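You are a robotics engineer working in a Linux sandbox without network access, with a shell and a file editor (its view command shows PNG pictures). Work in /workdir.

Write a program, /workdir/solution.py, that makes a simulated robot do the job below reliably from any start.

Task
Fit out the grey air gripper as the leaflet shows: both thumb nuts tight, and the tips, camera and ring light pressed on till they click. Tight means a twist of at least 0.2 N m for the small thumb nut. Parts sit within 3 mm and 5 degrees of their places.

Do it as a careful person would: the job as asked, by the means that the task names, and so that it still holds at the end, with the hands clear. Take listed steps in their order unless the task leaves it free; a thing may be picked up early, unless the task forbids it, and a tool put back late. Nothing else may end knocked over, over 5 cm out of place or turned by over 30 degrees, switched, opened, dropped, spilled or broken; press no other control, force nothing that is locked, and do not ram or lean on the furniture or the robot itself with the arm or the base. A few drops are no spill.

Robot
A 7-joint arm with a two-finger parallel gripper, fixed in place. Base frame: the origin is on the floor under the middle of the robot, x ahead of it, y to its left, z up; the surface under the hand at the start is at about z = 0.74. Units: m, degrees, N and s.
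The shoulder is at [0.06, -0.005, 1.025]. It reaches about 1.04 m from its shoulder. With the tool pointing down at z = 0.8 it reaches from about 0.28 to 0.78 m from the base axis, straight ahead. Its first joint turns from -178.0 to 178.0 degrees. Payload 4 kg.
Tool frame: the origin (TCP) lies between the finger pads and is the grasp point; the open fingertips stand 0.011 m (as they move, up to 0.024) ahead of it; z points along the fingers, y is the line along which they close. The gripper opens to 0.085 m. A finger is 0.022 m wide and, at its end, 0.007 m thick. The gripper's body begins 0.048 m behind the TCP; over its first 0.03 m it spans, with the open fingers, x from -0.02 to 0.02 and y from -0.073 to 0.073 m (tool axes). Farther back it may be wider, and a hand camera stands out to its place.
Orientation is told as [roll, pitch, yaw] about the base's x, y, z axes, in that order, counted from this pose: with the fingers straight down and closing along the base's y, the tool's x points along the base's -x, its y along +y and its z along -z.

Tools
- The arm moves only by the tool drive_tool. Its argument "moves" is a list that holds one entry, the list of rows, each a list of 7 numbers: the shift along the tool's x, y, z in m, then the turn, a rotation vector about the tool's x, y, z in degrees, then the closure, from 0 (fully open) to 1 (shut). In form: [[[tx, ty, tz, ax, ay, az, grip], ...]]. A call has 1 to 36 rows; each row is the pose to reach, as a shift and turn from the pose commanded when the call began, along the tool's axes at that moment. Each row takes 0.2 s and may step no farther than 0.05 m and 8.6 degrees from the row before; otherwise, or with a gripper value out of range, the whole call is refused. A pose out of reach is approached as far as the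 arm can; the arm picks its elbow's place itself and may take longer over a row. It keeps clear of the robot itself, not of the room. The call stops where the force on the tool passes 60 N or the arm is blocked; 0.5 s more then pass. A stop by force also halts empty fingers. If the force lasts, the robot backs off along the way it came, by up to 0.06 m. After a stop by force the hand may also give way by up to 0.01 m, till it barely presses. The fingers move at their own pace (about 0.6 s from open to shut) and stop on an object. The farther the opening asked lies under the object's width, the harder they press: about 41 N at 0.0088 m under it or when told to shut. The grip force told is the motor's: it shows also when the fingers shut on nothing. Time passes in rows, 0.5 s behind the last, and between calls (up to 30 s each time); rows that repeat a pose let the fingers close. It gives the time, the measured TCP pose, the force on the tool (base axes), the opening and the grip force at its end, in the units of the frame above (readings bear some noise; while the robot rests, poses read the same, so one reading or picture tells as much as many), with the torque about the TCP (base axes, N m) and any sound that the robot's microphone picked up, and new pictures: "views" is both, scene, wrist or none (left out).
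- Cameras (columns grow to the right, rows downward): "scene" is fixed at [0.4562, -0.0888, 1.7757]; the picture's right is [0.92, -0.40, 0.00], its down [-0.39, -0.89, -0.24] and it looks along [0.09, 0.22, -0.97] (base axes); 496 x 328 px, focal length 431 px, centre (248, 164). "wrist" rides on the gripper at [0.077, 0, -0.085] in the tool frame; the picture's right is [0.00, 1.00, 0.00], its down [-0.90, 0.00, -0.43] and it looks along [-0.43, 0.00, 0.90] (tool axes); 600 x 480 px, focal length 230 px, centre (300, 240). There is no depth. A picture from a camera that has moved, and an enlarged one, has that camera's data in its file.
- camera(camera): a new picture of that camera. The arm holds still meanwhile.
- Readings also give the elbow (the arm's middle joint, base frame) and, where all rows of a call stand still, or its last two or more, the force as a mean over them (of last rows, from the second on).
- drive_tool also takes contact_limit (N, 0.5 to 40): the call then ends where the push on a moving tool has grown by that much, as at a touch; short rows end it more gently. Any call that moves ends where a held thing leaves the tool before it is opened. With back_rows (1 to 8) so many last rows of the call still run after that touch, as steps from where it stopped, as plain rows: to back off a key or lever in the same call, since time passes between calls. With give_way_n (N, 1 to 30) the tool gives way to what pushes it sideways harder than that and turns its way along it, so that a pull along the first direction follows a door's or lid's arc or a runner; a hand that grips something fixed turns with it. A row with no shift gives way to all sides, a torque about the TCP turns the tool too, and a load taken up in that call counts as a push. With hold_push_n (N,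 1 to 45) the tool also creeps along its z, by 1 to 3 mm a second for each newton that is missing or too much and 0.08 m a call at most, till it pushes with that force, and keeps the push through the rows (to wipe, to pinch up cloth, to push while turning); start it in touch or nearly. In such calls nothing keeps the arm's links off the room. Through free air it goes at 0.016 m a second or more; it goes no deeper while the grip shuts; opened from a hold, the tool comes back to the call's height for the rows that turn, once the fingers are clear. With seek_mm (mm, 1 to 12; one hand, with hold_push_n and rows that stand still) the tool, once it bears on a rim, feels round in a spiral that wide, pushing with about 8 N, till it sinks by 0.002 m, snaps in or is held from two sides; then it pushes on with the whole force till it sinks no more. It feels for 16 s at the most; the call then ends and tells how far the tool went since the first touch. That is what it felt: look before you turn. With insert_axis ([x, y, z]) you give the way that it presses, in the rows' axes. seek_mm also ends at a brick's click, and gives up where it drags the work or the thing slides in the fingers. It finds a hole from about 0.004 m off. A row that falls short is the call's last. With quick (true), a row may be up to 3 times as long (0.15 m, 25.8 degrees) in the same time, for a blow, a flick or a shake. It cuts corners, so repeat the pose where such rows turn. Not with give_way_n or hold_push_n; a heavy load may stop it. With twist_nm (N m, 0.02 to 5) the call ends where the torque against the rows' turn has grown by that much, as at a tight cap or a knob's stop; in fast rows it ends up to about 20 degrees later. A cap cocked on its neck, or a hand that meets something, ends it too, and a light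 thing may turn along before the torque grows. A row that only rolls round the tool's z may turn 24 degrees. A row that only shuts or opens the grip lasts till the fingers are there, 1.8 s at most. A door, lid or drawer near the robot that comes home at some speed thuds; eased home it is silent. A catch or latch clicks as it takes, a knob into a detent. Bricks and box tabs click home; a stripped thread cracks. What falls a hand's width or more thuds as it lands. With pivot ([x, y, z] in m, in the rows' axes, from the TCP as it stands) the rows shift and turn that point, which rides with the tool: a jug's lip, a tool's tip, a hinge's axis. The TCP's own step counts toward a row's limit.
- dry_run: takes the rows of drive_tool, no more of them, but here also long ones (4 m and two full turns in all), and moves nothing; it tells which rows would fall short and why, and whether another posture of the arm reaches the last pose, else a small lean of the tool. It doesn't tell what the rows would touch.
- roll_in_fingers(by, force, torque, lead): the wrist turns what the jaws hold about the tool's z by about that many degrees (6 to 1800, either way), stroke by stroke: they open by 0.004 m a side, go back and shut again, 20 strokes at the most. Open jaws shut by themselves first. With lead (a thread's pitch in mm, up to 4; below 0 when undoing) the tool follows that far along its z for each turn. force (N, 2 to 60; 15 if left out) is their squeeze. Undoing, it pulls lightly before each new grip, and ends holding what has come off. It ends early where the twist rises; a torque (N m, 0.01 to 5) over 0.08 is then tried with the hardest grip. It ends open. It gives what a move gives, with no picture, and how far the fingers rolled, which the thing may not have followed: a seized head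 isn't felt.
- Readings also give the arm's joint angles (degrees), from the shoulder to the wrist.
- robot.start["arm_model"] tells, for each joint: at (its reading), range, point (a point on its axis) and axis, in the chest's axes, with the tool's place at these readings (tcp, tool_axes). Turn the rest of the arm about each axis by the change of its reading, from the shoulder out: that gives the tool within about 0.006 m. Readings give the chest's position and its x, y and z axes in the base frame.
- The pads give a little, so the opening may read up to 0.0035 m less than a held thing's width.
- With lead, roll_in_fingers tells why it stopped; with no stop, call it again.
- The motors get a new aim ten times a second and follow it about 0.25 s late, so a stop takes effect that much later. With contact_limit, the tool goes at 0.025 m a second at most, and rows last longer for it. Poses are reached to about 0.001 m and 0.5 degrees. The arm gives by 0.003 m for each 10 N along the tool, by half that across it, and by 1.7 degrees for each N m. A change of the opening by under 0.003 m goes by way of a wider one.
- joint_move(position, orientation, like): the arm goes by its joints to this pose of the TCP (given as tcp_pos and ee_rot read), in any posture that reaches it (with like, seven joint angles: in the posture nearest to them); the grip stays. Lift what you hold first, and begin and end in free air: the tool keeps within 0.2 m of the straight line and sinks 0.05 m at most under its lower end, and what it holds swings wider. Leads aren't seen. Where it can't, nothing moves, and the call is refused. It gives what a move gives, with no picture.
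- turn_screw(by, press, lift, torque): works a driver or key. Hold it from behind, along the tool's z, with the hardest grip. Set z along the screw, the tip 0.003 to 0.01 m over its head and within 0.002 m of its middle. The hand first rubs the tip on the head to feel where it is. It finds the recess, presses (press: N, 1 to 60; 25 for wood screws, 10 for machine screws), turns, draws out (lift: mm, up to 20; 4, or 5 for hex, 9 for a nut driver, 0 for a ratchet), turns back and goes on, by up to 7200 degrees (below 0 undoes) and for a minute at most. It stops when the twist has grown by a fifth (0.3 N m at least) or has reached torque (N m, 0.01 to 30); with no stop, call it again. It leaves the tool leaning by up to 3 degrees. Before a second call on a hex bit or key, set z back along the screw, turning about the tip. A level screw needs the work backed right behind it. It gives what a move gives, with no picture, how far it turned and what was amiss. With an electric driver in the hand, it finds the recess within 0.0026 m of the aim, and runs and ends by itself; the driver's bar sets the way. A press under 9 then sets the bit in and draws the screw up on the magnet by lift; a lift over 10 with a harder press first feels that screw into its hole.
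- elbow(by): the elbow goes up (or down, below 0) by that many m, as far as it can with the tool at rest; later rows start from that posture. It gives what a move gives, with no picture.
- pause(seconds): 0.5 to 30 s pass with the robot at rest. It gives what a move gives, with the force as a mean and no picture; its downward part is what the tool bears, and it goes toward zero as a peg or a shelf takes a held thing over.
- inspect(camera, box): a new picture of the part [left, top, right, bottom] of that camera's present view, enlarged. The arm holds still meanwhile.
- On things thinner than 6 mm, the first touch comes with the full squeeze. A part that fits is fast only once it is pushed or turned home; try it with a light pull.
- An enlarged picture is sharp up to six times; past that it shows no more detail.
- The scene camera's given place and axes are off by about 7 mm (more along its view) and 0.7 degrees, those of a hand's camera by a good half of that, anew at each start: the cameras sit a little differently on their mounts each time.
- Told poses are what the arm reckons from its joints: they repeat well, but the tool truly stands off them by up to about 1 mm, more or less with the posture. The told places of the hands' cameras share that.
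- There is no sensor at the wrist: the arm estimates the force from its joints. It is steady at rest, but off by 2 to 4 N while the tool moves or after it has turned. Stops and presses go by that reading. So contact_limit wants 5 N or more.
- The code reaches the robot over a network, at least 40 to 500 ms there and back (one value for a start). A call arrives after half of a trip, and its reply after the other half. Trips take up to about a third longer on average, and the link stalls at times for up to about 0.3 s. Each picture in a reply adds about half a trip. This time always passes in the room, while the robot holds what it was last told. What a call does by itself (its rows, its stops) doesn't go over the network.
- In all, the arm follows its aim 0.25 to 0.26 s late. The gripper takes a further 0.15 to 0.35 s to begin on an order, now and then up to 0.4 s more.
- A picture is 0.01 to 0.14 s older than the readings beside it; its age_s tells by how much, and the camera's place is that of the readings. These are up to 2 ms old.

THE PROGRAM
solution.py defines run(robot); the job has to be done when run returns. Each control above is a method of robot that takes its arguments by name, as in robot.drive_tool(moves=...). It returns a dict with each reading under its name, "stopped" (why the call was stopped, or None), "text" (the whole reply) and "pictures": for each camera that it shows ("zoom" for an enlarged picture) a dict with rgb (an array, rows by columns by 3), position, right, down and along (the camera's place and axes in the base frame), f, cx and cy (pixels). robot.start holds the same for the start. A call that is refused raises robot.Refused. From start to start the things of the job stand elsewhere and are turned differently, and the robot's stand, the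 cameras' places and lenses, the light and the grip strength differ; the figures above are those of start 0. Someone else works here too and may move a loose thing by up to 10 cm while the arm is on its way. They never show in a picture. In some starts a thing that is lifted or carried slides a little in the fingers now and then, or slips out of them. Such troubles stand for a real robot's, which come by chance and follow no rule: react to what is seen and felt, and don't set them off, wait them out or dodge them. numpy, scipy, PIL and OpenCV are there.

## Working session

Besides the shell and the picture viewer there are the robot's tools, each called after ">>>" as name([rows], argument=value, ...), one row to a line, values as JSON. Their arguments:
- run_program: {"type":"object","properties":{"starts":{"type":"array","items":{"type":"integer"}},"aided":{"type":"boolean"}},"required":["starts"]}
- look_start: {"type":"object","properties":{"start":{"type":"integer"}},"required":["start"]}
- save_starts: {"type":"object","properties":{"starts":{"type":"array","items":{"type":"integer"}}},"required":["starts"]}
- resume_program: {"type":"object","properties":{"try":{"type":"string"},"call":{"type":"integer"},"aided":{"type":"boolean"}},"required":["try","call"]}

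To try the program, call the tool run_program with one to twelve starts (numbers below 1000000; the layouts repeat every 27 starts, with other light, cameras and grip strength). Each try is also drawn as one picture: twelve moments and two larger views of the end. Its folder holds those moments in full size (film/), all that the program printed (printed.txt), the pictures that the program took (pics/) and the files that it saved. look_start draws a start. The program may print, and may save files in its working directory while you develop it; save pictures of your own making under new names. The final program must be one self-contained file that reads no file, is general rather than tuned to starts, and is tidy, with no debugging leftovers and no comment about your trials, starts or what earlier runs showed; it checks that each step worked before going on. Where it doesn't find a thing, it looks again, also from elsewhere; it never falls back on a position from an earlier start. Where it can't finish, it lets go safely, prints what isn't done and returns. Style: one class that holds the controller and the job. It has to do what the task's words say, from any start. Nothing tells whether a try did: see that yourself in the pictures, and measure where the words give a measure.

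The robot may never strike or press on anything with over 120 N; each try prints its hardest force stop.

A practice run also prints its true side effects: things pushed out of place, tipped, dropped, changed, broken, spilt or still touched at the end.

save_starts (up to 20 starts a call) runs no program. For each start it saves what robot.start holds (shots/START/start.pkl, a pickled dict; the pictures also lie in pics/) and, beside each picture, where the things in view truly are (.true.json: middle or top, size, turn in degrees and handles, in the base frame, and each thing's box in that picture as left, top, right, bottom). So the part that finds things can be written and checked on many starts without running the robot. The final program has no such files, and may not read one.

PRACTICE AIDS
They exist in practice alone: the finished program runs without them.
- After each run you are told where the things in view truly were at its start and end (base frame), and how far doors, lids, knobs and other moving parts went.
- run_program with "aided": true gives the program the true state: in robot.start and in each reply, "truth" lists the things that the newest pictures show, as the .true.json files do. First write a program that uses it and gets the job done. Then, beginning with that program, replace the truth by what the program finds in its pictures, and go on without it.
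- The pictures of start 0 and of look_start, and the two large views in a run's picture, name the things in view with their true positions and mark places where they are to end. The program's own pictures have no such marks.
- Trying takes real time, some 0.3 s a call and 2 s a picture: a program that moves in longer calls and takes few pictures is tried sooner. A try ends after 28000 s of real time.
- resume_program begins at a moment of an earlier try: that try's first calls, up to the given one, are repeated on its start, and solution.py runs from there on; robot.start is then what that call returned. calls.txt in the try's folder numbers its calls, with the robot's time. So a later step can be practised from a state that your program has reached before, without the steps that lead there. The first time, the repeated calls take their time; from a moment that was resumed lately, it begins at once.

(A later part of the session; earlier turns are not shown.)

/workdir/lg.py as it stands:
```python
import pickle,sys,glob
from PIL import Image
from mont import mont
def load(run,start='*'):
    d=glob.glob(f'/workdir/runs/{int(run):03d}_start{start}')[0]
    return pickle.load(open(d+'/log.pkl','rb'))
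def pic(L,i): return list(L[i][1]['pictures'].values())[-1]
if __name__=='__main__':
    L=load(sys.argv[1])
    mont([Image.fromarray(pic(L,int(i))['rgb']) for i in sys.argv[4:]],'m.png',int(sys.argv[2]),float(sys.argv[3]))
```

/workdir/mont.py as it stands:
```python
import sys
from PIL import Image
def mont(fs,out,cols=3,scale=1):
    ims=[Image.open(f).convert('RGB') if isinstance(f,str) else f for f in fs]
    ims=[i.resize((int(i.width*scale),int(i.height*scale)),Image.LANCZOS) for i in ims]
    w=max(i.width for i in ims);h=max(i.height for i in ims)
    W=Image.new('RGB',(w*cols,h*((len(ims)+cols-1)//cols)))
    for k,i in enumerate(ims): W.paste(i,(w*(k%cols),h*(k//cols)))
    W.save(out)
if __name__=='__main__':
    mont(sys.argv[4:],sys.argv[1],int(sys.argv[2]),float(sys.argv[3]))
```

```bash
cd /workdir && sed -n 1,400p src/f_job.py
```

```text
# ---------------------------------------------------------------------------- the job

SURVEY_HEIGHT = TABLE + 330
STROKE = 112.0
NUT_TORQUE = 0.35
NUT_RADIUS = 12.8
TIME_ALLOWED = 2400.0
SETBACKS_ALLOWED = 16
NUDGES = [(0, 0), (0, 0), (1.3, 0), (-1.3, 0), (0, 1.2), (0, -1.2), (2.6, 0), (-2.6, 0)]


def viewpoint(spot, height, roll):
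    """A pose of the tool at that height from which its camera sees the spot, clear of the fingers."""
    T = with_roll(level(*spot[:2], height) @ POINTING_DOWN, roll)
    return within_reach(T @ pose((0.2 * (height - HAND_EYE[2] - spot[2]) - HAND_EYE[0], 0, 0)))


class Fitter:
    """Controls the arm and fits out the gripper. A step that fails raises RuntimeError and is tried anew."""

    def __init__(self, robot):
        self.robot = robot
        self.read(robot.start)
        self.aim, self.opening = self.tool, FULL_OPENING
        self.mount = inverse(self.tool) @ told_camera(robot.start["pictures"]["wrist"])
        self.first_view = self.wrist_view(robot.start["pictures"]["wrist"])
        self.table = table_colour(self.first_view)
        self.body = self.leaflet = self.held = None
        self.loose, self.seats = [], leaflet_seats()
        self.surveyed = self.finished = False
        self.free_force = self.force

    # ------------------------------------------------------------------ moving

    def read(self, reply):
        self.reply = reply
        self.tool = pose(1000 * np.array(reply["tcp_pos"]),
                         Rotation.from_euler("xyz", reply["ee_rot"], degrees=True).as_rotvec(degrees=True)) @ POINTING_DOWN
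        self.width, self.force = 1000 * reply["grip_width"], np.array(reply["force"])

    def drive(self, path, openings=None, touching=False, **options):
        """Runs the poses as rows and tells whether they were cut short.

        Rows count from the commanded pose. In free air that is where the tool is; in touch it has to be reckoned.
        """
        rows = list(zip(path, openings or itertools.repeat(self.opening)))
        while rows:
            batch = list(itertools.takewhile(lambda row: turn_between(self.aim, row[0]) < 165, rows[:36]))
            rows, back = rows[len(batch):], inverse(self.aim)
            moves = [np.r_[(back @ T)[:3, 3] / 1000, turn_of(back @ T), 1 - opening / FULL_OPENING].tolist()
                     for T, opening in batch]
            self.read(self.robot.drive_tool(moves=[moves], **options))
            self.aim, self.opening = batch[-1]
            stopped = self.reply["stopped"]
            if not touching:
                self.aim = self.tool
            elif stopped:
                self.aim = raised(self.aim, self.tool[2, 3] - self.aim[2, 3])
            if self.held and not self.grips(self.held.width):
                kind, self.held = self.held.kind, None
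                raise RuntimeError(f"the {kind.name} left the fingers")
            if stopped:
                return True
        return False

    def follow(self, path, **options):
        """Runs a path through free air to its end."""
        if self.drive(path + path[-1:], **options):
            raise RuntimeError(f"the arm was stopped: {self.reply['stopped']}")
        if apart(self.tool, path[-1]) > 4 or turn_between(self.tool, path[-1]) > 3:
            raise RuntimeError("the arm fell short of a pose")

    def move(self, T, step=10.0, **options):
        self.follow(line(self.aim, T, step), **options)

    def set_fingers(self, opening):
        self.drive([self.aim], [opening], touching=True)

    def grips(self, width):
        return -4 < self.width - width < 2

    def riders(self):
        """What moves with the tool, as (shape, pose in the tool's frame)."""
        return hand(self.width) + ([(self.held.kind.bulk, self.held.pose)] if self.held else [])

    def travel(self, T):
        """Goes up, across and down to T, the slower the less room there is."""
        riders, obstacles = self.riders(), self.obstacles()
        height = crossing(self.aim, T, riders, obstacles)
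        if height is None:
            raise RuntimeError("there is no free way")

        def leg(end):
            room = path_clearance(riders, climb(end, height, 15), obstacles, 12)
            return climb(end, height, np.clip(3 * room, 10, 35)) if height > end[2, 3] + 1 else [end]

        up, down = leg(self.aim), leg(T)
        self.follow(up + up[-1:] * (len(up) > 1) + swing(up[-1], down[-1], 35 if self.held else 45))
        if apart(down[-1], T) > 1:
            self.follow(down[-2::-1] + [T])

    def unwind(self, T):
        """Goes to T by the joints, into the plain posture with the elbow up."""
        like = [bearing(arm_at(T)[1] - SHOULDER), 45, 0, 70, 0, 65, roll_of(T)]
        angles = Rotation.from_matrix((T @ POINTING_DOWN)[:3, :3]).as_euler("xyz", degrees=True)
        self.read(self.robot.joint_move(position=(T[:3, 3] / 1000).tolist(), orientation=angles.tolist(),
                                        like=np.array(like).tolist()))
        self.aim = self.tool

    # ------------------------------------------------------------------ looking

    def wrist_view(self, picture):
        return make_view(picture, self.tool @ self.mount, [(hand_shape(round(self.width), False), inverse(self.mount))])

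    def look(self):
        return self.wrist_view(self.robot.camera(camera="wrist")["pictures"]["wrist"])

    def look_closely(self, things, margin=8.0):
        """An enlarged picture of these (shape, pose)."""
        points = apply(inverse(self.tool @ self.mount), np.vstack([apply(T, thing.corners) for thing, T in things]))
        pixels, whole = project(self.first_view, points), np.array(self.first_view.rgb.shape[1::-1])
        needed = np.ptp(pixels, axis=0) + 2 * margin * self.first_view.f / points[:, 2].mean()
        size = np.round(whole * np.clip(np.ceil(120 * (needed / whole).max()), 20, 120) / 120)
        corner = np.round(np.clip((pixels.min(0) + pixels.max(0) - size) / 2, 0, whole - size))
        reply = self.robot.inspect(camera="wrist", box=np.r_[corner, corner + size].astype(int).tolist())
        return self.wrist_view(reply["pictures"]["zoom"])

    def fixed_things(self, but=None):
        things = [(BODY_BULK, self.body), (LEAFLET_BULK, self.leaflet)]
        things += [(seat.kind.bulk, seat.pose) for seat in self.seats if seat is not but]
        return [(thing, T) for thing, T in things if T is not None]

    def obstacles(self, but=None):
        return self.fixed_things(but) + [(part.kind.bulk, part.pose) for part in self.loose if part is not but]

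    def find_body(self):
        """Finds the gripper's body and the leaflet roughly, from high up; gives the wide pictures."""
        picture = self.robot.start["pictures"]["scene"]
        camera = told_camera(picture)
        views = [make_view(picture, camera, [(hand_shape(round(self.width)), inverse(camera) @ self.tool)]), self.first_view]
        look_for = functools.partial(find_large_thing, colour=is_grey, thing=BODY_BULK, surround=BODY_SURROUND, heights=(0, 52, 80), widest=170)
        spots = [look_for(views, around=(400, 0), radius=950, yaws=range(0, 360, 10))[:3, 3]]
        spots += [apply(level(*SHOULDER[:2], TABLE, yaw), (560, 0, 0)) for yaw in (0, 25, 50, 75, -25, -50, -75)]
        roll = 125 * np.sign(self.reply["joint angles"][-1] or 1)
        for spot in spots:
            self.unwind(viewpoint(spot, SURVEY_HEIGHT, roll))
            views.append(self.look())
            guess = look_for(views[-1:], around=spot, radius=330, yaws=range(0, 360, 6))
            guesses = [guess @ level(0, y, 0, yaw) for yaw in (0, 180) for y in (-20, -7, 7)]
            self.body, share = settle([self.look_closely([(BODY_BULK, guess)], 30)], BODY, guesses,
                                      (10, 10, 0, 0, 0, 5), (16, 12, 8, 5, 3, 3))
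            log("body", self.body[:2, 3], bearing(self.body[:, 0]), share)  #DEV
            if share > 0.4:
                self.leaflet, share = find_leaflet(views, self.body)
                log("leaflet", self.leaflet[:2, 3], bearing(self.leaflet[:, 0]), share)  #DEV
                return views[-1]
        raise RuntimeError("the gripper's body was not found")

    def survey(self):
        """Goes round the body to measure it and the camera's mount, and to find the parts."""
        wide, close = [self.first_view, self.find_body()], []
        side = np.sign(roll_of(self.tool))
        for roll, height in ((125, 210), (45, 300), (-45, 210), (-125, 300)):
            T = viewpoint(self.body[:3, 3], TABLE + height, side * roll)
            self.travel(within_reach(T @ pose((20, -50 * np.sign(side * roll), 0))))
            wide.append(self.look())
            close.append(self.look_closely([(BODY_BULK, self.body)], 15))
        mount, self.body, shares = calibrate(close, self.mount, self.body)
        log("calib", self.body[:2, 3], bearing(self.body[:, 0]), mount[:3, 3] - HAND_EYE, turn_of(inverse(NOMINAL_MOUNT) @ mount), shares)  #DEV
        if shares.min() < 0.5:
            raise RuntimeError("the gripper's body could not be measured")
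        for view in wide:
            view.camera = view.camera @ inverse(self.mount) @ mount
            view.screens = [(screen, inverse(mount)) for screen, _ in view.screens]
        self.mount, self.table = mount, np.median([table_colour(view) for view in wide], axis=0)
        self.leaflet, share = find_leaflet(wide, self.body)
        log("leaflet", self.leaflet[:2, 3], bearing(self.leaflet[:, 0]), share)  #DEV
        for view in wide:
            self.note_parts(view)
        self.surveyed = True
        for part in self.loose: log(" ", part.kind.name, part.pose[:3, 3], turn_of(part.pose), part.dev)  #DEV

    def note_parts(self, view):
        """Brings the list of loose parts up to date from a wide picture."""
        def gone(part):
            score, in_sight, _ = likeness(view, self.table, part.kind, part.pose, self.obstacles(part))
            return in_sight > 0.6 and score < 0.3 and apart(view.camera, part.pose) < 500

        def middle(part):
            return apply(part.pose, part.kind.bulk.middle)

        sightings = [(part.score, part) for part in self.loose if not gone(part)]
        for part in spot_parts(view, self.table, self.body, self.fixed_things()):
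            part.score -= 0.0005 * apart(view.camera, part.pose)
            sightings.append((part.score + 0.1, part))
        self.loose = []
        for _, part in sorted(sightings, key=lambda sighting: -sighting[0]):
            kind = part.kind
            alike = [other for other in self.loose if other.kind is kind]
            is_twin = any(length(middle(other) - middle(part)) < 0.5 * kind.bulk.radius + 5 for other in alike)
            is_spare = len(alike) >= sum(seat.kind is kind and seat.pose is None for seat in self.seats)
            overlaps = clearance([(kind.bulk, np.eye(4))], part.pose, self.obstacles()) < -3
            if not is_twin and (part.score > 0.55 or not (is_spare or overlaps)):
                self.loose.append(part)

    def search(self, kind):
        """The loose parts of this kind; looks for them from more and more places if none is known."""
        near = np.r_[self.tool[:2, 3], TABLE]
        spots = [(0, -100, 120), (0, 60, 40), (0, 60, -40), (0, -100, -120), (-280, 0, -90), (-250, -250, -60),
                 (0, -300, 0), (250, -250, 60), (280, 0, 90)]
        for spot, roll in [(near, np.clip(roll_of(self.tool), -120, 120))] + [(apply(self.body, (x, y, 0)), roll) for x, y, roll in spots]:
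            if not any(part.kind is kind for part in self.loose):
                self.travel(viewpoint(spot, TABLE + 280, roll))
                if self.opening < FULL_OPENING:
                    self.set_fingers(FULL_OPENING)
                self.note_parts(self.look())
        parts = [part for part in self.loose if part.kind is kind]
        if not parts:
            raise RuntimeError(f"no {kind.name} was found")
        return sorted(parts, key=lambda part: (part.score < 0.3, apart(part.pose, self.body)))

    def measure_part(self, part):
        """Looks closely at a loose part from where the hand is; gives it anew, or None if it isn't there."""
        self.loose = [old for old in self.loose if old is not part]
        self.note_parts(self.look())
        part = min((new for new in self.loose if new.kind is part.kind and apart(new.pose, part.pose) < 25),
                   key=lambda new: apart(new.pose, part.pose), default=None)
        if part:
            view = self.look_closely([(part.kind.bulk, part.pose)])
            part.pose, share = refine([view], part.kind.shape, part.pose, (2, 2, 0, 0, 0, 4), (2.5, 1.5, 1, 0.7),
                                      self.obstacles(part))
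            log("  part", part.pose[:3, 3], turn_of(part.pose), share, part.dev)  #DEV
        return part

    def measure_held(self, view):
        """Finds how the part sits in the fingers."""
        kind, expected = self.held.kind, self.tool @ self.held.pose
        pads = self.tool @ pose((0, 0, tip_ahead(self.width) - 6))
        fit = functools.partial(settle, [view], kind.shape, frame=pads)
        T, share = fit([expected], (1, 1, 0.4, 1.5, 2, 1), (2.5, 1.5, 1, 0.7, 0.5))
        log("  held", (inverse(self.tool) @ T)[:3, 3] - self.held.pose[:3, 3], turn_of(inverse(self.tool) @ T @ inverse(self.held.pose)), share)  #DEV
        if share < 0.6:
            guesses = [raised(pads @ pose((x, 0, 0), (0, tilt, 0)) @ inverse(pads) @ expected, z)
                       for x in (-4, 0, 4) for z in (3, -2, -7) for tilt in (-15, 0, 15)]
            T, share = fit(guesses + [expected], (2, 1, 2, 1.5, 8, 1), (4, 3, 2, 1, 0.7, 0.5))
            log("  held again", (inverse(self.tool) @ T)[:3, 3] - self.held.pose[:3, 3], turn_of(inverse(self.tool) @ T @ inverse(self.held.pose)), share)  #DEV
        if share < 0.45:
            raise RuntimeError(f"the {kind.name} can't be made out in the fingers")
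        self.held.pose = inverse(self.tool) @ T

    def measure_seat(self, view, seat):
        """Where the seat is as seen from here, by the edges of what it is on."""
        held = [(self.held.kind.bulk, self.tool @ self.held.pose)] if self.held else []
        if seat.host:
            thing, T, others = seat.host.kind.shape, seat.host.pose, self.obstacles(seat.host)
        else:
            thing, T, others = BODY, self.body, self.obstacles()[1:]
        seen, share = refine([view], thing, T, (0.7, 0.7, 0.2, 0, 0, 0.5), (2, 1.2, 0.8, 0.6), others + held,
                             pose((T @ seat.local)[:3, 3]))
        log("  seat", (seen @ seat.local - T @ seat.local)[:3, 3], turn_of(seen @ inverse(T))[2], share)  #DEV
        return (seen if share > 0.5 else T) @ seat.local

    def check_seated(self, seat, expected):
        """Looks for a part on its seat, and notes its pose there."""
        view = self.look_closely([(seat.kind.bulk, expected)])
        if seat.kind is NUT:
            guesses, play = [raised(expected, by) for by in (0, 2.5, -2.5)], (0.3, 0.3, 3, 0, 0, 0)
        else:
            guesses, play = [expected], (0.6, 0.6, 0, 0, 0, 1.5 * (seat.kind.spin != ANY_SPIN))
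        T, share = settle([view], seat.kind.shape, guesses, play, (2, 1.2, 0.8, 0.6), self.obstacles(seat))
        log("  seated", (T - expected)[:3, 3], turn_of(T @ inverse(expected))[2], share)  #DEV
        seat.pose = T if share > 0.5 else None
        if seat.pose is None:
            raise RuntimeError(f"the {seat.kind.name} is not on its seat")

    def check_all(self):
        """Measures every fitted part from two sides; one that is off its place counts as not fast."""
        views = []
        for x in (-110, 110):
            self.travel(viewpoint(apply(self.body, (x, -80, 0)), TABLE + 250, 0))
            views.append(self.look_closely([(seat.kind.bulk, seat.pose) for seat in self.seats]))
        body, _ = refine(views, BODY, self.body, (1, 1, 1, 0, 0, 0.5), (2, 1.5, 1), self.obstacles()[1:])
        for seat in self.seats:
            home = body @ (seat.host.local if seat.host else np.eye(4)) @ seat.local
            home = raised(home, -THREAD_LENGTH * (seat.kind is NUT))
            play = (1.5, 1.5, 3, 0, 0, 3 * (seat.kind.spin != ANY_SPIN))
            T, share = refine(views, seat.kind.shape, home, play, (3, 2, 1.5, 1), self.obstacles(seat))
            log("final", seat.kind.name, (T - home)[:3, 3], turn_between(T, home), share)  #DEV
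            seat.fast = share > 0.45 and apart(T, home) < 3 and turn_between(T, home) < 5
        if not all(seat.fast for seat in self.seats):
            raise RuntimeError("a part is off its place")
        self.finished = True

    # ------------------------------------------------------------------ handling parts

    def seat_pose(self, seat):
        return (seat.host.pose if seat.host else self.body) @ seat.local

    def free_places(self, kind):
        return [Record(seat=seat, spin=spin, pose=self.seat_pose(seat) @ spin)
                for seat in self.seats if seat.kind is kind and seat.pose is None for spin in kind.spins]

    def choose(self, kind):
        """A part to take next and the plan for it: one of this kind, or else a neighbour that is in its way."""
        parts = self.search(kind)
        for part in parts:
            plan = plan_transfer(part, self.free_places(kind), self.obstacles(part), self.tool)
            if plan:
                return part, plan
        for part in self.loose:
            if part.kind is not kind and apart(part.pose, parts[0].pose) < 90:
                plan = plan_transfer(part, [], self.obstacles(part), self.tool)
                if plan:
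                    return part, plan
        self.loose = [part for part in self.loose if part.kind is not kind]
        raise RuntimeError(f"the hand can't get at the {kind.name}")

    def pick(self, kind):
        """Takes a part from the table; gives the places that its hold was chosen for."""
        for _ in range(6):
            planned, plan = self.choose(kind)
            log("pick", planned.kind.name, planned.pose[:3, 3], "cost", plan.cost, "w", plan.hold.width, "lean", angle_between(plan.tool[:3, 2], -UP), "roll", roll_of(plan.tool), "room", plan.room, plan.way_in, plan.way_out, "direct" if plan.places[0].seat else "REGRASP")  #DEV
            if self.opening > plan.opening:
                self.set_fingers(plan.opening)
            self.travel(plan.hover)
            part = self.measure_part(planned)
            if not part:
                continue
            change = pose_change(part.kind, planned.pose, part.pose)
            T = change @ plan.tool
            if (apart(T, plan.tool) < min(plan.room, 3) and turn_between(T, plan.tool) < 4
                    and clearance(hand(plan.opening), T, self.obstacles(part)) > 0.6 * plan.room):
                break
        else:
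            raise RuntimeError(f"the {kind.name} could not be pinned down")
        if self.opening != plan.opening:
            self.set_fingers(plan.opening)
        corner = pose(plan.way_in) @ T
        down = climb(corner, self.aim[2, 3], 8)[::-1]
        self.follow(line(self.aim, down[0], 8) + down[1:] + [corner], contact_limit=10)
        self.move(T, 3, contact_limit=10)
        in_hand = inverse(self.tool) @ T @ inverse(plan.hold.pose)
        self.set_fingers(0)
        log("  grip", self.width, (self.tool - T)[:3, 3], self.reply["force"])  #DEV
        self.loose = [other for other in self.loose if other is not part]
        if not self.grips(plan.hold.width):
            self.set_fingers(plan.opening)
            self.move(corner, 5)
            raise RuntimeError(f"the fingers missed the {part.kind.name}")
        self.held = Record(kind=part.kind, width=plan.hold.width, pose=in_hand)
        corner = pose(plan.way_out) @ T
        self.follow(line(self.aim, raised(T, 2), 4) + line(raised(T, 2), corner, 5) + [corner]
                    + climb(corner, corner[2, 3] + 30, 10))
        return plan.places

    def hover_over(self, places):
        """Carries the held part over the best of the places and measures its hold; gives the plan and the picture."""
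        kind = self.held.kind
        for _ in range(3):
            placing = plan_placing(kind, self.held.width, inverse(self.held.pose), places, self.obstacles(), self.tool)
            if not placing:
                break
            self.travel(placing.hover)
            view = self.look_closely([(kind.bulk, self.tool @ self.held.pose), (kind.bulk, raised(placing.place.pose, -8))], 14)
            self.measure_held(view)
            T = placing.place.pose @ inverse(self.held.pose)
            if apart(T, placing.tool) < 2.5 and turn_between(T, placing.tool) < 3:
                return placing, view
        raise RuntimeError(f"the {kind.name} sits badly in the fingers")

    def lower(self, T, entry):
        """Lowers the tool toward T till it, or what it holds, bears; gives how far it stays over T."""
        self.move(raised(T, entry + 3), 8, contact_limit=8)
        self.free_force = self.force
        self.drive(line(self.aim, raised(T, entry + 2), 2) + line(raised(T, entry + 2), raised(T, -7), 2),
                   touching=True, contact_limit=6)
        log("  lower", (self.tool - T)[:3, 3], self.reply["force"], bool(self.reply["stopped"]), self.clicked())  #DEV
        return self.tool[2, 3] - T[2, 3]

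    def clicked(self):
        sounds = [text for text in self.reply["text"].splitlines() if text.startswith("heard")]
        return any("snap" in sound or "click" in sound for sound in sounds)

    def bear(self, way, force, give):
        """Bears ever harder in a direction till it feels that force, hears a click or has gone as far as give.

        Gives the force that it feels.
        """
        start = self.tool
        for _ in range(14):
            felt = (self.free_force - self.force) @ way
            if felt > force or self.clicked() or (self.tool - start)[:3, 3] @ way > give:
                break
            step = np.clip((force - felt) / 2.2, 1.5, 4.5)
            self.drive(line(self.aim, pose(way * step) @ self.aim, 1.6), touching=True)
            log("  bear", (self.tool - start)[:3, 3], self.force - self.free_force, self.width, self.clicked())  #DEV
        return felt

    def let_go(self, rise):
        """Takes the load off the held part, opens the fingers and lifts them clear."""
```

```bash
cd /workdir && sed -n 400,900p src/f_job.py
```

```text
        """Takes the load off the held part, opens the fingers and lifts them clear."""
        width, self.held = self.held.width, None
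        self.drive(line(self.aim, raised(self.aim, self.tool[2, 3] - self.aim[2, 3]), 4), touching=True)
        self.set_fingers(width + FINGER_ROOM - 2)
        self.follow(climb(self.aim, self.aim[2, 3] + rise, 10))

    def put_down(self, places):
        """Stands the held part on the table."""
        kind = self.held.kind
        placing, _ = self.hover_over(places)
        self.lower(placing.place.pose @ inverse(self.held.pose), 3)
        self.loose.append(Record(kind=kind, pose=placing.place.pose, score=1.0))
        self.let_go(OVER_PARTS - lowest(hand(self.width), self.tool))

    def put_on(self, places):
        """Brings the held part home on one of the seats, and checks that it is there."""
        kind = self.held.kind
        for nudge in NUDGES:
            placing, view = self.hover_over(places)
            seat = placing.place.seat
            home = self.measure_seat(view, seat) @ placing.place.spin
            T = home @ inverse(self.held.pose)
            T = pose(nudge[0] * np.cross(UP, T[:3, 1]) + nudge[1] * T[:3, 1]) @ T
            gap = self.lower(T, kind.entry)
            if gap < (3 if kind is FINGER else kind.entry - 3):
                break
            self.move(placing.hover, 6)
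            if abs(gap - kind.entry) < 8:
                self.held.pose = inverse(self.tool) @ raised(self.tool @ self.held.pose, kind.entry - 0.5 - gap)
        else:
            raise RuntimeError(f"the {kind.name} does not go onto its seat")
        if kind not in (FINGER, NUT):
            self.bear(-UP, 25, gap + 1)
        fast = kind is FINGER or (kind is not NUT and self.clicked())
        seat.pose = home
        self.let_go(kind.entry + HOVER + 12)
        self.check_seated(seat, home)
        seat.fast = fast

    def press_home(self, seat):
        """Presses with the fingertips on a part that is on its seat but may not be home."""
        kind, home = seat.kind, self.seat_pose(seat)
        opening = 26 * (kind is RING)
        top = kind.bulk.corners[kind.bulk.corners[:, 2] == kind.bulk.high[2]].mean(0)
        hold = raised(pose(top), tip_ahead(opening)) @ POINTING_DOWN
        places = [Record(pose=home @ pose(top, (0, 0, yaw)) @ pose(-top)) for yaw in range(0, 360, 30)]
        placing = plan_placing(kind, opening, hold, places, self.obstacles(seat), self.tool)
        if not placing:
            raise RuntimeError(f"the hand can't get at the {kind.name}")
        self.travel(placing.hover)
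        self.check_seated(seat, seat.pose)
        self.set_fingers(opening)
        gap = self.lower(placing.tool, kind.entry)
        felt = self.bear(-UP, 20, gap + 3)
        fast = self.clicked() or (felt > 20 and self.tool[2, 3] - placing.tool[2, 3] < 1.8)
        self.follow(line(self.aim, placing.hover, 5))
        self.check_seated(seat, seat.pose)
        if not fast:
            raise RuntimeError(f"the {kind.name} does not click")
        seat.fast = True

    def fit(self, kind):
        """Fits one more part of this kind, by way of a free spot on the table where it lies awkwardly."""
        for _ in range(6):
            places = self.pick(kind)
            if places[0].seat:
                return self.put_on(places)
            self.put_down(places)
        raise RuntimeError(f"no good hold on the {kind.name} was found")

    # ------------------------------------------------------------------ tightening nuts

    def spin_down(self, grip, depth):
        """Runs a nut that far down its stud with light strokes about this tool pose; they slip once it is home."""
        width, lead = NUT.grips[0].width, THREAD_PITCH * STROKE / 360
        sweep = np.linspace(STROKE / 2, -STROKE / 2, 6)
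        for strokes in np.arange(3 * np.ceil(depth / lead / 3)).reshape(-1, 3):
            path = []
            for stroke in strokes:
                path += [grip @ level(0, 0, min(stroke * lead, depth), angle) for angle in sweep]
                path += [grip @ level(0, 0, min((stroke + k / 5) * lead, depth), -angle) for k, angle in enumerate(sweep)]
            if self.drive(path, ([width + 7] * 6 + [width - 4.7] * 6) * 3, touching=True):
                self.aim = self.tool
                raise RuntimeError(f"the arm was stopped: {self.reply['stopped']}")
            log("  strokes", self.tool[:3, 3], self.reply["force"], self.width, self.reply["gripper_force"])  #DEV
        self.drive([self.aim @ level(0, 0, 0, angle - STROKE / 2) for angle in sweep], [width + 7] * 6)

    def twist(self):
        """Twists the nut between the fingers with the hardest grip; tells whether the full torque was felt."""
        self.set_fingers(0)
        strong = self.reply["gripper_force"] > 30
        self.read(self.robot.roll_in_fingers(by=50, lead=THREAD_PITCH, force=40, torque=NUT_TORQUE))
        self.aim, self.opening = self.tool, self.width
        log("  roll", strong, [l for l in self.reply["text"].splitlines() if l.startswith(("stop", "fing", "heard"))])  #DEV
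        return strong and "rose to the torque" in self.reply["text"]

    def thumb(self, grip):
        """Thumbs a nut on with the back of the shut fingers, for when the pads slip; tells whether it stood the twist.

        It is done twice, half a facet apart, so that the push on the rim once adds to the twist.
        """
        self.set_fingers(0)
        twists = []
        for yaw in (-7.5, 7.5):
            T = grip @ level(0, 0, -4, yaw)
            inward = T[:3, 1] * np.sign(T[:3, 1] @ self.body[:3, 1])
            onward = np.cross(UP, inward)
            beside = pose(-(NUT_RADIUS + 11) * inward - 3 * onward) @ T
            self.follow(line(self.aim, raised(beside, self.aim[2, 3] - beside[2, 3]), 10))
            self.move(beside, 8, contact_limit=10)
            self.free_force = self.force
            self.bear(inward, 32, 11)
            twists.append(self.bear(onward, 22, 7) * NUT_RADIUS / 1000)
            touch = self.tool
            self.follow(line(self.aim, touch, 6) + line(touch, pose(-7 * inward) @ touch, 4))
        log("  thumb", twists)  #DEV
        return min(twists) > 0.22

    def tighten(self, seat):
        """Screws a nut that is on its stud down and tightens it."""
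        width, home = NUT.grips[0].width, TABLE + NUT_SEAT
        hold = min((level(0, 0, 5.5 + tip_ahead(width), yaw) @ POINTING_DOWN for yaw in (0, 180)),
                   key=lambda hold: abs(roll_of(self.seat_pose(seat) @ hold)))
        wound = level(0, 0, 0, STROKE / 2)
        tight = False
        for _ in range(4):
            self.travel(raised(self.seat_pose(seat) @ hold @ wound, 24))
            self.set_fingers(width + 7)
            stud = self.measure_seat(self.look_closely([(NUT.bulk, seat.pose)], 30), seat)
            self.check_seated(seat, raised(stud, seat.pose[2, 3] - stud[2, 3]))
            left = np.clip(seat.pose[2, 3] - home, 0, THREAD_LENGTH)
            log("  nut left", seat.pose[2, 3] - home, tight)  #DEV
            if tight and left < 2.2:
                seat.fast = True
                return
            depth = THREAD_LENGTH if left > 4 else left + 0.3
            grip = raised(stud, home - stud[2, 3]) @ hold
            self.move(raised(grip @ wound, depth + 3), 8, contact_limit=10)
            self.spin_down(raised(grip, depth), depth)
            seat.pose = raised(seat.pose, home + 1 - seat.pose[2, 3])
            tight = self.twist()
            self.move(raised(self.aim, 16))
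            tight = tight or self.thumb(grip)
        raise RuntimeError("a thumb nut does not come tight")

    # ------------------------------------------------------------------ the whole job

    def advance(self):
        """Does the next step of the leaflet."""
        due = [seat for seat in self.seats if not seat.fast]
        begun = [seat for seat in due if seat.kind is due[0].kind and seat.pose is not None]
        if not self.surveyed:
            self.survey()
        elif not due:
            self.check_all()
        elif not begun:
            self.fit(due[0].kind)
        elif begun[0].kind is NUT:
            self.tighten(begun[0])
        else:
            self.press_home(begun[0])

    def back_off(self):
        """After a setback: lifts the hand clear, and stands what it still holds on the table."""
        self.drive(line(self.aim, self.tool, 5))
        if not self.held:
            self.set_fingers(min(self.width + 6, FULL_OPENING))
        self.drive(climb(self.aim, TABLE + 250, 12))
        if self.held:
            self.put_down(table_places(roomy_spot(self.tool[:3, 3], self.obstacles()), self.held.kind.rests))

    def work(self):
        """Goes on till the job is done, or till time or patience runs out."""
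        setbacks, troubled = 0, False
        while not self.finished and setbacks <= SETBACKS_ALLOWED:
            try:
                if troubled:
                    self.back_off()
                    troubled = False
                if setbacks == SETBACKS_ALLOWED or self.reply["time"] > TIME_ALLOWED:
                    break
                if STOP_AFTER == "survey" and self.surveyed: return  #DEV
                self.advance()
            except (RuntimeError, self.robot.Refused) as setback:
                setbacks, troubled = setbacks + 1, True
                print(f"Setback: {setback}")
        undone = [seat.kind.name for seat in self.seats if not seat.fast]
        print("The air gripper is fitted out." if self.finished else "Not done: " + ", ".join(undone or ["last check"]))


def run(robot):
    Fitter(robot).work()
```

```bash
cd /workdir && cat src/c_fit.py src/d_see.py
```

```text
# ---------------------------------------------------------------------------- edge fitting


def project(view, points):
    """Array coordinates (column, row) of points in the camera's frame."""
    return view.f * points[..., :2] / np.maximum(points[..., 2:], 1.0) + view.centre


def in_picture(view, pixels, border=3):
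    rows, columns = view.rgb.shape[:2]
    return ((pixels >= border) & (pixels <= (columns - 1 - border, rows - 1 - border))).all(-1)


def visible_edges(view, thing, T, screens=()):
    """Indices of the edge points in sight. T and the screens' poses are in the camera's frame."""
    eye = inverse(T)[:3, 3]
    rays = eye - thing.points
    a, b = ((face * rays).sum(1) > 0 for face in thing.faces)
    index = np.flatnonzero(np.where(thing.sharp, a | b, a != b))
    index = index[in_picture(view, project(view, apply(T, thing.points[index])))]
    index = index[~hidden(thing, eye, thing.points[index])]
    for screen, S in screens:
        back = inverse(S)
        index = index[~hidden(screen, back[:3, 3], apply(back @ T, thing.points[index]), 0.6)]
    return index


def edge_offsets(view, pixels, normals, reach, keep=5):
    """Offsets and strengths of the strongest picture edges along each normal."""
    steps = np.arange(-reach - 2, reach + 3)
    line = pixels[:, None] + steps[:, None] * normals[:, None]
    side = normals[:, None, ::-1] * (1, -1)
    profile = sum(cv2.remap(view.smooth, (line + k * side).astype(np.float32), None, cv2.INTER_LINEAR,
                            borderMode=cv2.BORDER_REPLICATE) for k in (-1.5, 0, 1.5)) / 3
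    slope = length(profile[:, 2:] - profile[:, :-2])
    before, here, after = slope[:, :-2], slope[:, 1:-1], slope[:, 2:]
    contrast = here / (6 + 0.1 * profile[:, 2:-2].mean(2))
    strength = np.where((here > before) & (here >= after) & (contrast > 0.6), contrast / (contrast + 1.5), 0)
    offset = steps[2:-2] + 0.5 * (after - before) / np.maximum(2 * here - before - after, 1e-6)
    best = np.argsort(-strength, axis=1)[:, :keep]
    strength = np.take_along_axis(strength, best, 1)
    return np.where(strength > 0, np.take_along_axis(offset, best, 1), 1e3), strength


def fit_edges(sightings, spread, reaches, start=None):
    """Finds the parameters that lay the shapes' edges on the pictures' edges.

    A sighting is (view, shape, function from the parameters to its pose in the camera's frame, screens).
    The spread is the parameters' expected size and the reaches are the search widths, round by round.
    Returns the parameters and, for each sighting, the share of its edges that was found.
    """
    spread = np.asarray(spread, float)
    x = np.zeros(len(spread)) if start is None else np.array(start, float)
    shares = np.zeros(len(sightings))
    for reach in reaches:
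        terms = []
        for number, (view, thing, place, screens) in enumerate(sightings):
            T = place(x)
            index = visible_edges(view, thing, T, screens)
            if len(index) < 8:
                continue
            points = thing.points[index]
            pixels = project(view, apply(T, points))
            along = project(view, apply(T, points + 0.1 * thing.tangents[index])) - pixels
            normals = along[:, ::-1] * (1, -1) / np.maximum(length(along), 1e-9)[:, None]
            scale = view.f / np.median(apply(T, points)[:, 2])
            slopes = np.stack([((project(view, apply(place(x + step), points)) - pixels) * normals).sum(1) / 0.01
                               for step in 0.01 * np.eye(len(x))], axis=1)
            width = int(max(3, reach * scale))
            weight = np.clip(length(along) / (0.1 * scale), 0, 1) * thing.weights[index]
            terms.append((number, slopes, *edge_offsets(view, pixels, normals, width), width, scale, weight))
        change = np.zeros(len(x))
        for narrowing in (0.6, 0.5, 0.4, 0.3, 0.25):
            normal, right = np.diag(spread ** -2.0), -x / spread ** 2
            for number, slopes, offsets, strengths, width, scale, weight in terms:
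                sigma = narrowing * width
                miss = offsets - (slopes @ change)[:, None]
                belief = strengths ** 2 * np.exp(-0.5 * (miss / sigma) ** 2)
                total = belief.sum(1) + 1e-12
                trust = weight * total / (total + 0.08) / max(sigma, 0.25 * scale) ** 2
                normal += slopes.T @ (slopes * trust[:, None])
                right += slopes.T @ (trust * (belief * offsets).sum(1) / total)
                shares[number] = np.average(np.abs(miss).min(1) < max(1.2, 0.4 * scale), weights=weight + 1e-9)
            change = np.linalg.solve(normal, right)
        x += change
    return x, shares


# ---------------------------------------------------------------------------- finding things in pictures


def make_view(picture, camera, screens=()):
    """A picture with its camera's pose and what screens it: (shape, pose in the camera's frame)."""
    rgb = np.ascontiguousarray(picture["rgb"])
    return Record(rgb=rgb, smooth=cv2.GaussianBlur(rgb.astype(np.float32), (0, 0), 0.8), f=picture["f"],
                  centre=np.array([picture["cx"], picture["cy"]]) - 0.5, camera=camera, screens=list(screens))


def told_camera(picture):
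    T = np.eye(4)
    T[:3, :3] = Rotation.from_matrix(np.c_[picture["right"], picture["down"], picture["along"]]).as_matrix()
    T[:3, 3] = 1000 * np.asarray(picture["position"])
    return T


def pixel_of(view, points):
    return project(view, apply(inverse(view.camera), points))


def point_at(view, pixel, height):
    """Where the pixel's ray meets the level plane of that height."""
    ray = view.camera[:3, :3] @ np.r_[(np.asarray(pixel) - view.centre) / view.f, 1]
    return view.camera[:3, 3] + ray * (height - view.camera[2, 3]) / min(ray[2], -1e-3)


def paint(canvas, view, solids, T, value=1, origin=(0, 0)):
    """Fills in the outlines of convex solids that have the pose T in the camera's frame."""
    for piece in solids:
        points = apply(T, piece)
        front, behind = points[points[:, 2] > 10], points[points[:, 2] <= 10, None]
        if len(front):
            cuts = front + (behind - front) * (10 - front[:, 2:]) / (behind - front)[..., 2:]
            points = np.vstack([front, cuts.reshape(-1, 3)])
            outline = cv2.convexHull(np.round((project(view, points) - origin) * 8).astype(np.int32))
            cv2.fillConvexPoly(canvas, outline, value, shift=3)
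    return canvas


def covered(view, things, grow=0):
    """The mask of the pixels under these (shape, pose in the camera's frame)."""
    canvas = np.zeros(view.rgb.shape[:2], np.uint8)
    for thing, T in things:
        paint(canvas, view, thing.solids, T)
    return cv2.dilate(canvas, np.ones((2 * grow + 1,) * 2, np.uint8)) > 0


def table_colour(view):
    """The colour of the table, which is the large warm surface in a wide picture."""
    pixels = view.smooth[::3, ::3].reshape(-1, 3)
    pixels = pixels[pixels.mean(1) > 60]
    warmth = np.log((pixels[:, 0] + 1) / (pixels[:, 2] + 1))
    return np.median(pixels[np.abs(warmth - np.percentile(warmth, 85)) < 0.05], axis=0)


def tints(view, table):
    """For each pixel, as logarithms against the table: red over green, blue over green, brightness."""
    red, green, blue = np.moveaxis(np.log(view.smooth / table + 0.03), 2, 0)
    return red - green, blue - green, (red + green + blue) / 3


def plan_view(view, values, xs, ys, height):
    """The picture's values laid out on a level grid."""
    grid = np.stack([*np.meshgrid(xs, ys), np.full((len(ys), len(xs)), height)], axis=-1)
    return cv2.remap(values.astype(np.float32), pixel_of(view, grid).astype(np.float32), None, cv2.INTER_LINEAR)


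def is_grey(red, blue, bright):
    return (blue - red > 0.19) | (bright < -1.0)


def is_white(red, blue, bright):
    return (blue - red > 0.075) & (blue - red < 0.195) & (bright > -1.0)


def find_large_thing(views, colour, thing, surround, heights, around, radius, yaws, widest=None, cell=5.0):
    """The pose on the table at which the shape best covers pixels of that colour, and its surround none.

    Both are compared with the pictures in slices at these heights. Regions over the widest size don't count.
    """
    xs, ys = (np.arange(c - radius, c + radius, cell) for c in around[:2])
    layers = np.zeros((len(heights), len(ys), len(xs)), np.float32)
    for view in views:
        votes = np.where(colour(*tints(view, table_colour(view))), 1.0, -1.0) * ~covered(view, view.screens, 4)
        for layer, z in zip(layers, heights):
            plan = plan_view(view, votes, xs, ys, TABLE + z)
            if widest and z:
                disc = cv2.getStructuringElement(cv2.MORPH_ELLIPSE, (int(widest / cell),) * 2)
                plan[(cv2.morphologyEx((plan >= 0).astype(np.uint8), cv2.MORPH_OPEN, disc) > 0) & (plan > 0)] = 0
            layer += plan
    half = int(length(surround.corners[:, :2]).max() / cell) + 1
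    flat = np.array([(x, y, 0) for y in range(-half, half + 1) for x in range(-half, half + 1)]) * cell
    inside, outside = (np.array([(distance(solid, flat + (0, 0, z)) < cell / 2).reshape(2 * half + 1, -1) for z in heights])
                       for solid in (thing, surround))
    best = (-np.inf, None)
    for yaw in yaws:
        spin = cv2.getRotationMatrix2D((half, half), -float(yaw), 1)
        score = sum(cv2.filter2D(layer, -1, cv2.warpAffine(kernel, spin, kernel.shape), borderType=cv2.BORDER_CONSTANT)
                    for layer, kernel in zip(layers, inside / inside.sum() - outside / outside.sum()))
        row, column = np.unravel_index(score.argmax(), score.shape)
        if score[row, column] > best[0]:
            best = (score[row, column], level(xs[column], ys[row], TABLE, yaw))
    return best[1]


def seen_from(view, things):
    """These (shape, pose) in the camera's frame, with the view's own screens."""
    back = inverse(view.camera)
    return view.screens + [(thing, back @ T) for thing, T in things]


def refine(views, thing, T, spread, reaches, others=(), frame=None):
    """The pose near T that fits the pictures' edges, and the share of its edges that was found.

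    The spread tells how far it may shift along and turn about the frame's axes. The other things may screen it.
    """
    middle = apply(T, thing.middle)
    frame = pose(middle) if frame is None else frame
    local, free = inverse(frame) @ T, np.flatnonzero(spread)

    def moved(x):
        change = np.zeros(6)
        change[free] = x[:-1]
        return frame @ pose(change[:3], change[3:]) @ local

    def sighting(view):
        # The last parameter slides it along the line of sight, since blur alters how large a thing looks.
        back = inverse(view.camera)
        ray = apply(back, middle) / length(apply(back, middle))
        return view, thing, lambda x: pose(ray * x[-1]) @ back @ moved(x), seen_from(view, others)

    x, shares = fit_edges([sighting(view) for view in views], [*np.asarray(spread)[free], 40 / thing.radius], reaches)
    return moved(x), shares.mean()


def colour_mask(kind, tint):
    """The pixels of the part's colour, with the shaded ones beside them."""
    own = kind.colour(*tint)
    beside = cv2.dilate(own.view(np.uint8), np.ones((5, 5), np.uint8)) > 0
    return own | (beside & (tint[2] < -0.4)) | (kind.dark & (tint[2] < -0.8))


def match_outline(view, thing, T, mask, open_to_view, slack):
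    """How well the thing's outline can be laid on the mask by a shift of up to slack, and that shift in pixels."""
    seen = inverse(view.camera) @ T
    pixels = project(view, apply(seen, thing.corners))
    scale = view.f / max(apply(seen, thing.middle)[2], 50)
    rim, slack = int(5 * scale) + 2, int(slack * scale) + 1
    low = np.floor(pixels.min(0)) - rim
    size = np.minimum(np.ceil(pixels.max(0)) + rim - low + 1, 900).astype(int)
    inside = paint(np.zeros(size[::-1], np.float32), view, thing.solids, seen, origin=low)
    around = cv2.dilate(inside, np.ones((2 * rim + 1,) * 2, np.uint8)) - inside

    def count(where, stamp):
        window = cv2.warpAffine(where.view(np.uint8), np.c_[np.eye(2), slack - low], tuple(size + 2 * slack))
        return cv2.matchTemplate(window.astype(np.float32), stamp, cv2.TM_CCORR)

    due = 0.8 * count(open_to_view, inside) + 0.2 * inside.sum()
    score = count(mask, inside) / (due + count(mask, around) + 1)
    row, column = np.unravel_index(score.argmax(), score.shape)
    return score[row, column], np.array([column, row]) - slack


def rest_on_table(view, kind, pixel, mask, open_to_view, fixed):
    """How a part that shows about this pixel rests on the table, with a score for the match."""
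    def matches(rest):
        middle = apply(rest, kind.bulk.middle)
        for yaw in range(0, kind.spin if abs(rest[2, 2]) > 0.9 else 360, ANY_SPIN):
            centred = level(0, 0, 0, yaw) @ level(*-middle[:2], 0) @ rest
            T = level(*point_at(view, pixel, middle[2])[:2], 0) @ centred
            score, shift = match_outline(view, kind.bulk, T, mask, open_to_view, 0.7 * kind.bulk.radius)
            yield (score - 0.1 * (rest is not kind.rests[0]),
                   level(*point_at(view, pixel + shift, middle[2])[:2], 0) @ centred)

    guesses = heapq.nlargest(4, itertools.chain(*map(matches, kind.rests)), key=lambda guess: guess[0])
    best = Record(kind=kind, pose=guesses[0][1], score=0.0)
    for score, guess in guesses:
        if score > max(0.45, guesses[0][0] - 0.12):
            T, share = refine([view], kind.shape, guess, (3, 3, 0, 0, 0, 10), (4, 3, 2, 2), fixed)
            if score * share > best.score:
                best.pose, best.score = T, score * share
                best.dev = (round(float(score), 2), round(float(share), 2))  #DEV
    return best


def spot_parts(view, table, body, fixed):
    """The loose parts that a wide picture shows on the table; the fixed things are (shape, pose)."""
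    tint, found = tints(view, table), []
    screened = covered(view, seen_from(view, fixed), 2)
    fittings = covered(view, seen_from(view, [(Record(solids=both_sides([AIR_FITTING])), body)]), 2)
    others = covered(view, seen_from(view, [(thing, T) for thing, T in fixed if thing is not BODY_BULK]), 2)
    for kind in KINDS:
        seeds = kind.colour(*tint) & ~(screened if kind is RING else others | (fittings & (kind is FINGER)))
        mask = seeds | (colour_mask(kind, tint) & ~screened)
        open_to_view = mask | ~screened
        seeds = cv2.morphologyEx(seeds.view(np.uint8), cv2.MORPH_OPEN, np.ones((3, 3), np.uint8))
        _, _, stats, centres = cv2.connectedComponentsWithStats(seeds)
        for area, centre in sorted(zip(stats[1:, cv2.CC_STAT_AREA], map(tuple, centres[1:])), reverse=True):
            place = point_at(view, centre, TABLE + kind.bulk.middle[2])
            size = (kind.bulk.radius * view.f / apply(inverse(view.camera), place)[2]) ** 2
            if not max(12, 0.1 * size) < area < 5 * size or length(place - body[:3, 3]) > 650:
                continue
            part = rest_on_table(view, kind, centre, mask, open_to_view, fixed)
            if part.score > 0.27 and not any(other.kind is kind and apart(other.pose, part.pose) < 14 for other in found):
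                found.append(part)
        screened |= covered(view, seen_from(view, [(part.kind.bulk, part.pose) for part in found]), 2)
    return found


def likeness(view, table, kind, T, others, slack=3):
    """How well the part's colour fills its outline near T, the share of it that is in sight, and the best shift."""
    screens = seen_from(view, others)
    points = apply(inverse(view.camera) @ T, kind.bulk.points)
    in_sight = in_picture(view, project(view, points)) & (points[:, 2] > 30)
    for screen, S in screens:
        in_sight &= ~hidden(screen, inverse(S)[:3, 3], apply(inverse(S), points), -0.6)
    if not in_sight.any():
        return 0.0, 0.0, np.zeros(3)
    tint, screened = tints(view, table), covered(view, screens, 1)
    mask = (colour_mask(kind, tint) & ~screened) | (kind.colour(*tint) & (kind is not RING))
    score, shift = match_outline(view, kind.bulk, T, mask, mask | ~screened, slack)
    return score, in_sight.mean(), view.camera[:3, :2] @ shift * points[:, 2].mean() / view.f


def settle(views, thing, guesses, spread, reaches, others=(), frame=None):
    """The best of the fits that start from these guesses."""
    return max((refine(views, thing, T, spread, reaches, others, frame) for T in guesses), key=lambda fit: fit[1])


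def calibrate(views, mount, body):
    """The camera's mount and the body's pose from close pictures all round it, and the shares of edges found."""
    tools = [view.camera @ inverse(mount) for view in views]
    guesses = [body @ pose((x, y, 0)) for x, y in ((0, 0), (0, 12), (0, -12), (12, 0), (-12, 0))]
    seen = [settle([view], BODY, guesses, (10, 10, 5, 0, 0, 2), (12, 8, 5, 3, 2, 1.5))[0] for view in views]
    rows = np.vstack([np.c_[np.eye(3)[:, :2], -tool[:3, :3]] for tool in tools])
    start = np.zeros(9 + 3 * len(views))
    start[:5] = np.linalg.lstsq(rows, np.ravel([T[:3, 3] - body[:3, 3] for T in seen]), rcond=None)[0]

    def poses(x):
        return pose(x[2:5]) @ mount @ pose(turn=x[5:8]), pose((*x[:2], 0)) @ body @ level(0, 0, 0, x[8])

    def place(k, x):
        camera, thing = poses(x)
        return inverse(pose(x[9 + 3 * k:12 + 3 * k]) @ tools[k] @ camera) @ thing

    sightings = [(view, BODY, functools.partial(place, k), view.screens) for k, view in enumerate(views)]
    x, shares = fit_edges(sightings, [20, 20, 8, 8, 8, 1, 1, 1, 3] + [0.2] * 3 * len(views), (4, 3, 2, 1.5, 1, 1), start)
    return *poses(x), shares


def find_leaflet(views, body):
    """The pose of the leaflet on its easel, and the share of its edges that was found."""
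    yaw = bearing(body[:, 0])
    T = find_large_thing(views, is_white, LEAFLET_FACE, LEAFLET_SURROUND, (0, 15, 35, 70, 110, 150), apply(body, (0, 250, 0)), 650,
                        yaw + np.arange(-48, 49, 3), cell=8.0)
    return refine(views[1:], LEAFLET_FACE, T, (20, 20, 0, 0, 0, 4), (20, 14, 10, 6, 4), [(BODY_BULK, body)])
```

```bash
cd /workdir && cat dev/devtail.py dev/t_lying.py dev/lib.py; ls runs | tail -40; ls dev
```

```text
# ---- dev only
import pickle, traceback, time as _time
np.set_printoptions(precision=2, suppress=True, linewidth=200)
_LOG = []
MAX_CALLS = 480
import builtins
_OUT = []
def print(*a):
    _OUT.append(' '.join(map(str, a)))
    if _OUT[-1].startswith('Setback'): _OUT[-1] += f' @{len(_LOG) - 1}'
    if not _OUT[-1].startswith('[') or not QUIET: builtins.print(_OUT[-1][-600:])
def log(*a):
    t = next((r.get('time') for _, _, r in reversed(_LOG) if isinstance(r, dict) and 'time' in r), 0)
    print(f"[{sum(isinstance(r, dict) for _, _, r in _LOG) - 1} {t:.0f}s]", *[f"{x:.2f}" if isinstance(x, (float, np.floating)) else x for x in a])
def _pack(r):
    r = dict(r)
    r['pictures'] = {k: {**p, 'rgb': cv2.imencode('.png', np.ascontiguousarray(p['rgb']))[1]} for k, p in (r.get('pictures') or {}).items()}
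    return r
class _Proxy:
    def __init__(s, r):
        s.r = r; s.start = r.start; s.Refused = r.Refused; _LOG.append(('start', {}, _pack(r.start)))
    def __getattr__(s, n):
        def f(**k):
            if len(_LOG) > MAX_CALLS or _time.process_time() > 900: raise Exception('dev limit')
            try:
                r = getattr(s.r, n)(**k)
            except s.Refused as e:
                _LOG.append((n, k, str(e))); raise
            _LOG.append((n, k, _pack(r)))
            extra = [l[:140] for l in r['text'].split('\n') if l.startswith(('heard', 'out of', 'stopped', 'row')) and 'as much as was asked' not in l and 'snap' not in l and 'rose to' not in l]
            if extra: log('   !', extra)
            return r
        return f
def run(robot):
    try:
        Fitter(_Proxy(robot)).work()
    except Exception:
        print(traceback.format_exc())
    pickle.dump(_LOG, open('log.pkl', 'wb'))
    open('out.txt', 'w').write('\n'.join(_OUT) + '\n')
from t_plan import *
# random toppled parts: can a chain of transfers stand them up?
rng=np.random.default_rng(int(sys.argv[1]))
B=level(650,50,740,-90); fixed=[(BODY_BULK,B),(LEAFLET_BULK,B@level(0,260,0))]
now=B@level(0,0,250,-90)@POINTING_DOWN
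for kind in KINDS:
  for rest in kind.rests[1:]:
    for rep in range(3):
        while True:
            P=level(*apply(B,(rng.uniform(-250,250),rng.uniform(-250,100),0))[:2],0,rng.uniform(0,360))@rest
            if clearance([(kind.bulk,np.eye(4))],P,fixed,20)>15: break
        out=f'{kind.name} {rest[2,:3]} {(inverse(B)@P)[:2,3].round()}:'
        for step in range(5):
            t=time.time(); pl=plan_transfer(Record(kind=kind,pose=P),[],fixed,now); t=time.time()-t
            if not pl: out+=f' NONE {t:.0f}s'; break
            q=plan_placing(kind,pl.hold.width,pl.hold.pose,pl.places,fixed,pl.tool); P=q.place.pose
            out+=f' [{t:.0f}s c{pl.cost:.0f} h{pl.hold.cost:.1f} w{pl.hold.width} {angle_between(pl.tool[:3,2],-UP):.0f}>{angle_between(q.tool[:3,2],-UP):.0f} z{P[2,2]:.0f}]'
            if P[2,2]>0.9: break
            if kind.spin<360 and abs(P[2,2])<0.5: P=level(*P[:2,3],0,bearing(P[:,2]))@kind.rests[1]
        print(out,flush=True)
import sys,pickle,json,time,glob; sys.path.insert(0,'/workdir')
for f in sorted(glob.glob('/workdir/src/[a-z]_*.py')): exec(compile(open(f).read(),f,'exec'))
from mont import mont; from PIL import Image
from lg import load,pic
np.set_printoptions(precision=2,suppress=True,linewidth=170)
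def toolof(r):
    T=np.eye(4);T[:3,:3]=Rotation.from_euler('xyz',r['ee_rot'],degrees=True).as_matrix();T=T@POINTING_DOWN;T[:3,3]=np.array(r['tcp_pos'])*1000;return T
def camof(s):
    C=np.eye(4);C[:3]=np.c_[s['right'],s['down'],s['along'],s['position']*1000];return C
def outline(v,thing,T,im=None,col=(255,0,255)):
    im=v.rgb.copy() if im is None else im
    for p in thing.solids:
        q=apply(T,p)
        if q[:,2].min()>3: cv2.polylines(im,[cv2.convexHull(project(v,q).round().astype(np.int32))],True,col,1)
    return im
def lastpose(L,i):
    while 'tcp_pos' not in L[i][1]: i-=1
    return L[i][1]
def log(*a): print(*[f"{x:.2f}" if isinstance(x,(float,np.floating)) else x for x in a])
STOP_AFTER=None
def loadlog(run,start='*'):
    L=pickle.load(open(glob.glob(f'/workdir/runs/{int(run):03d}_start{start}/log.pkl')[0],'rb'))
    for n,k,r in L:
        if isinstance(r,dict):
            for p in r['pictures'].values(): p['rgb']=cv2.imdecode(p['rgb'],1)
    return L
009_start0
010_start0
010_start4
011_start1
011_start11
011_start12
011_start13
011_start14
011_start15
011_start17
011_start4
011_start5
011_start6
011_start8
011_start9
012_start2
012_start3
012_start9
013_start2
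014_start1
014_start10
014_start11
014_start12
014_start14
014_start17
014_start2
014_start4
014_start5
014_start6
014_start7
014_start8
015_start2
016_start2
017_start2
018_start2
019_start2
020_start2
021_start2
022_start2
023_start2
Pall.pkl
Pbody.pkl
base.py
devtail.py
dims.py
dims_all.py
dims_body.py
e1.py
e2.py
e3.py
e4.py
e5.py
e6.py
e7.py
layouts.pkl
lib.py
t.py
t2.py
t_body.py
t_lying.py
t_parts.py
t_plan.py
tri.py
x1.py
x2.py
```

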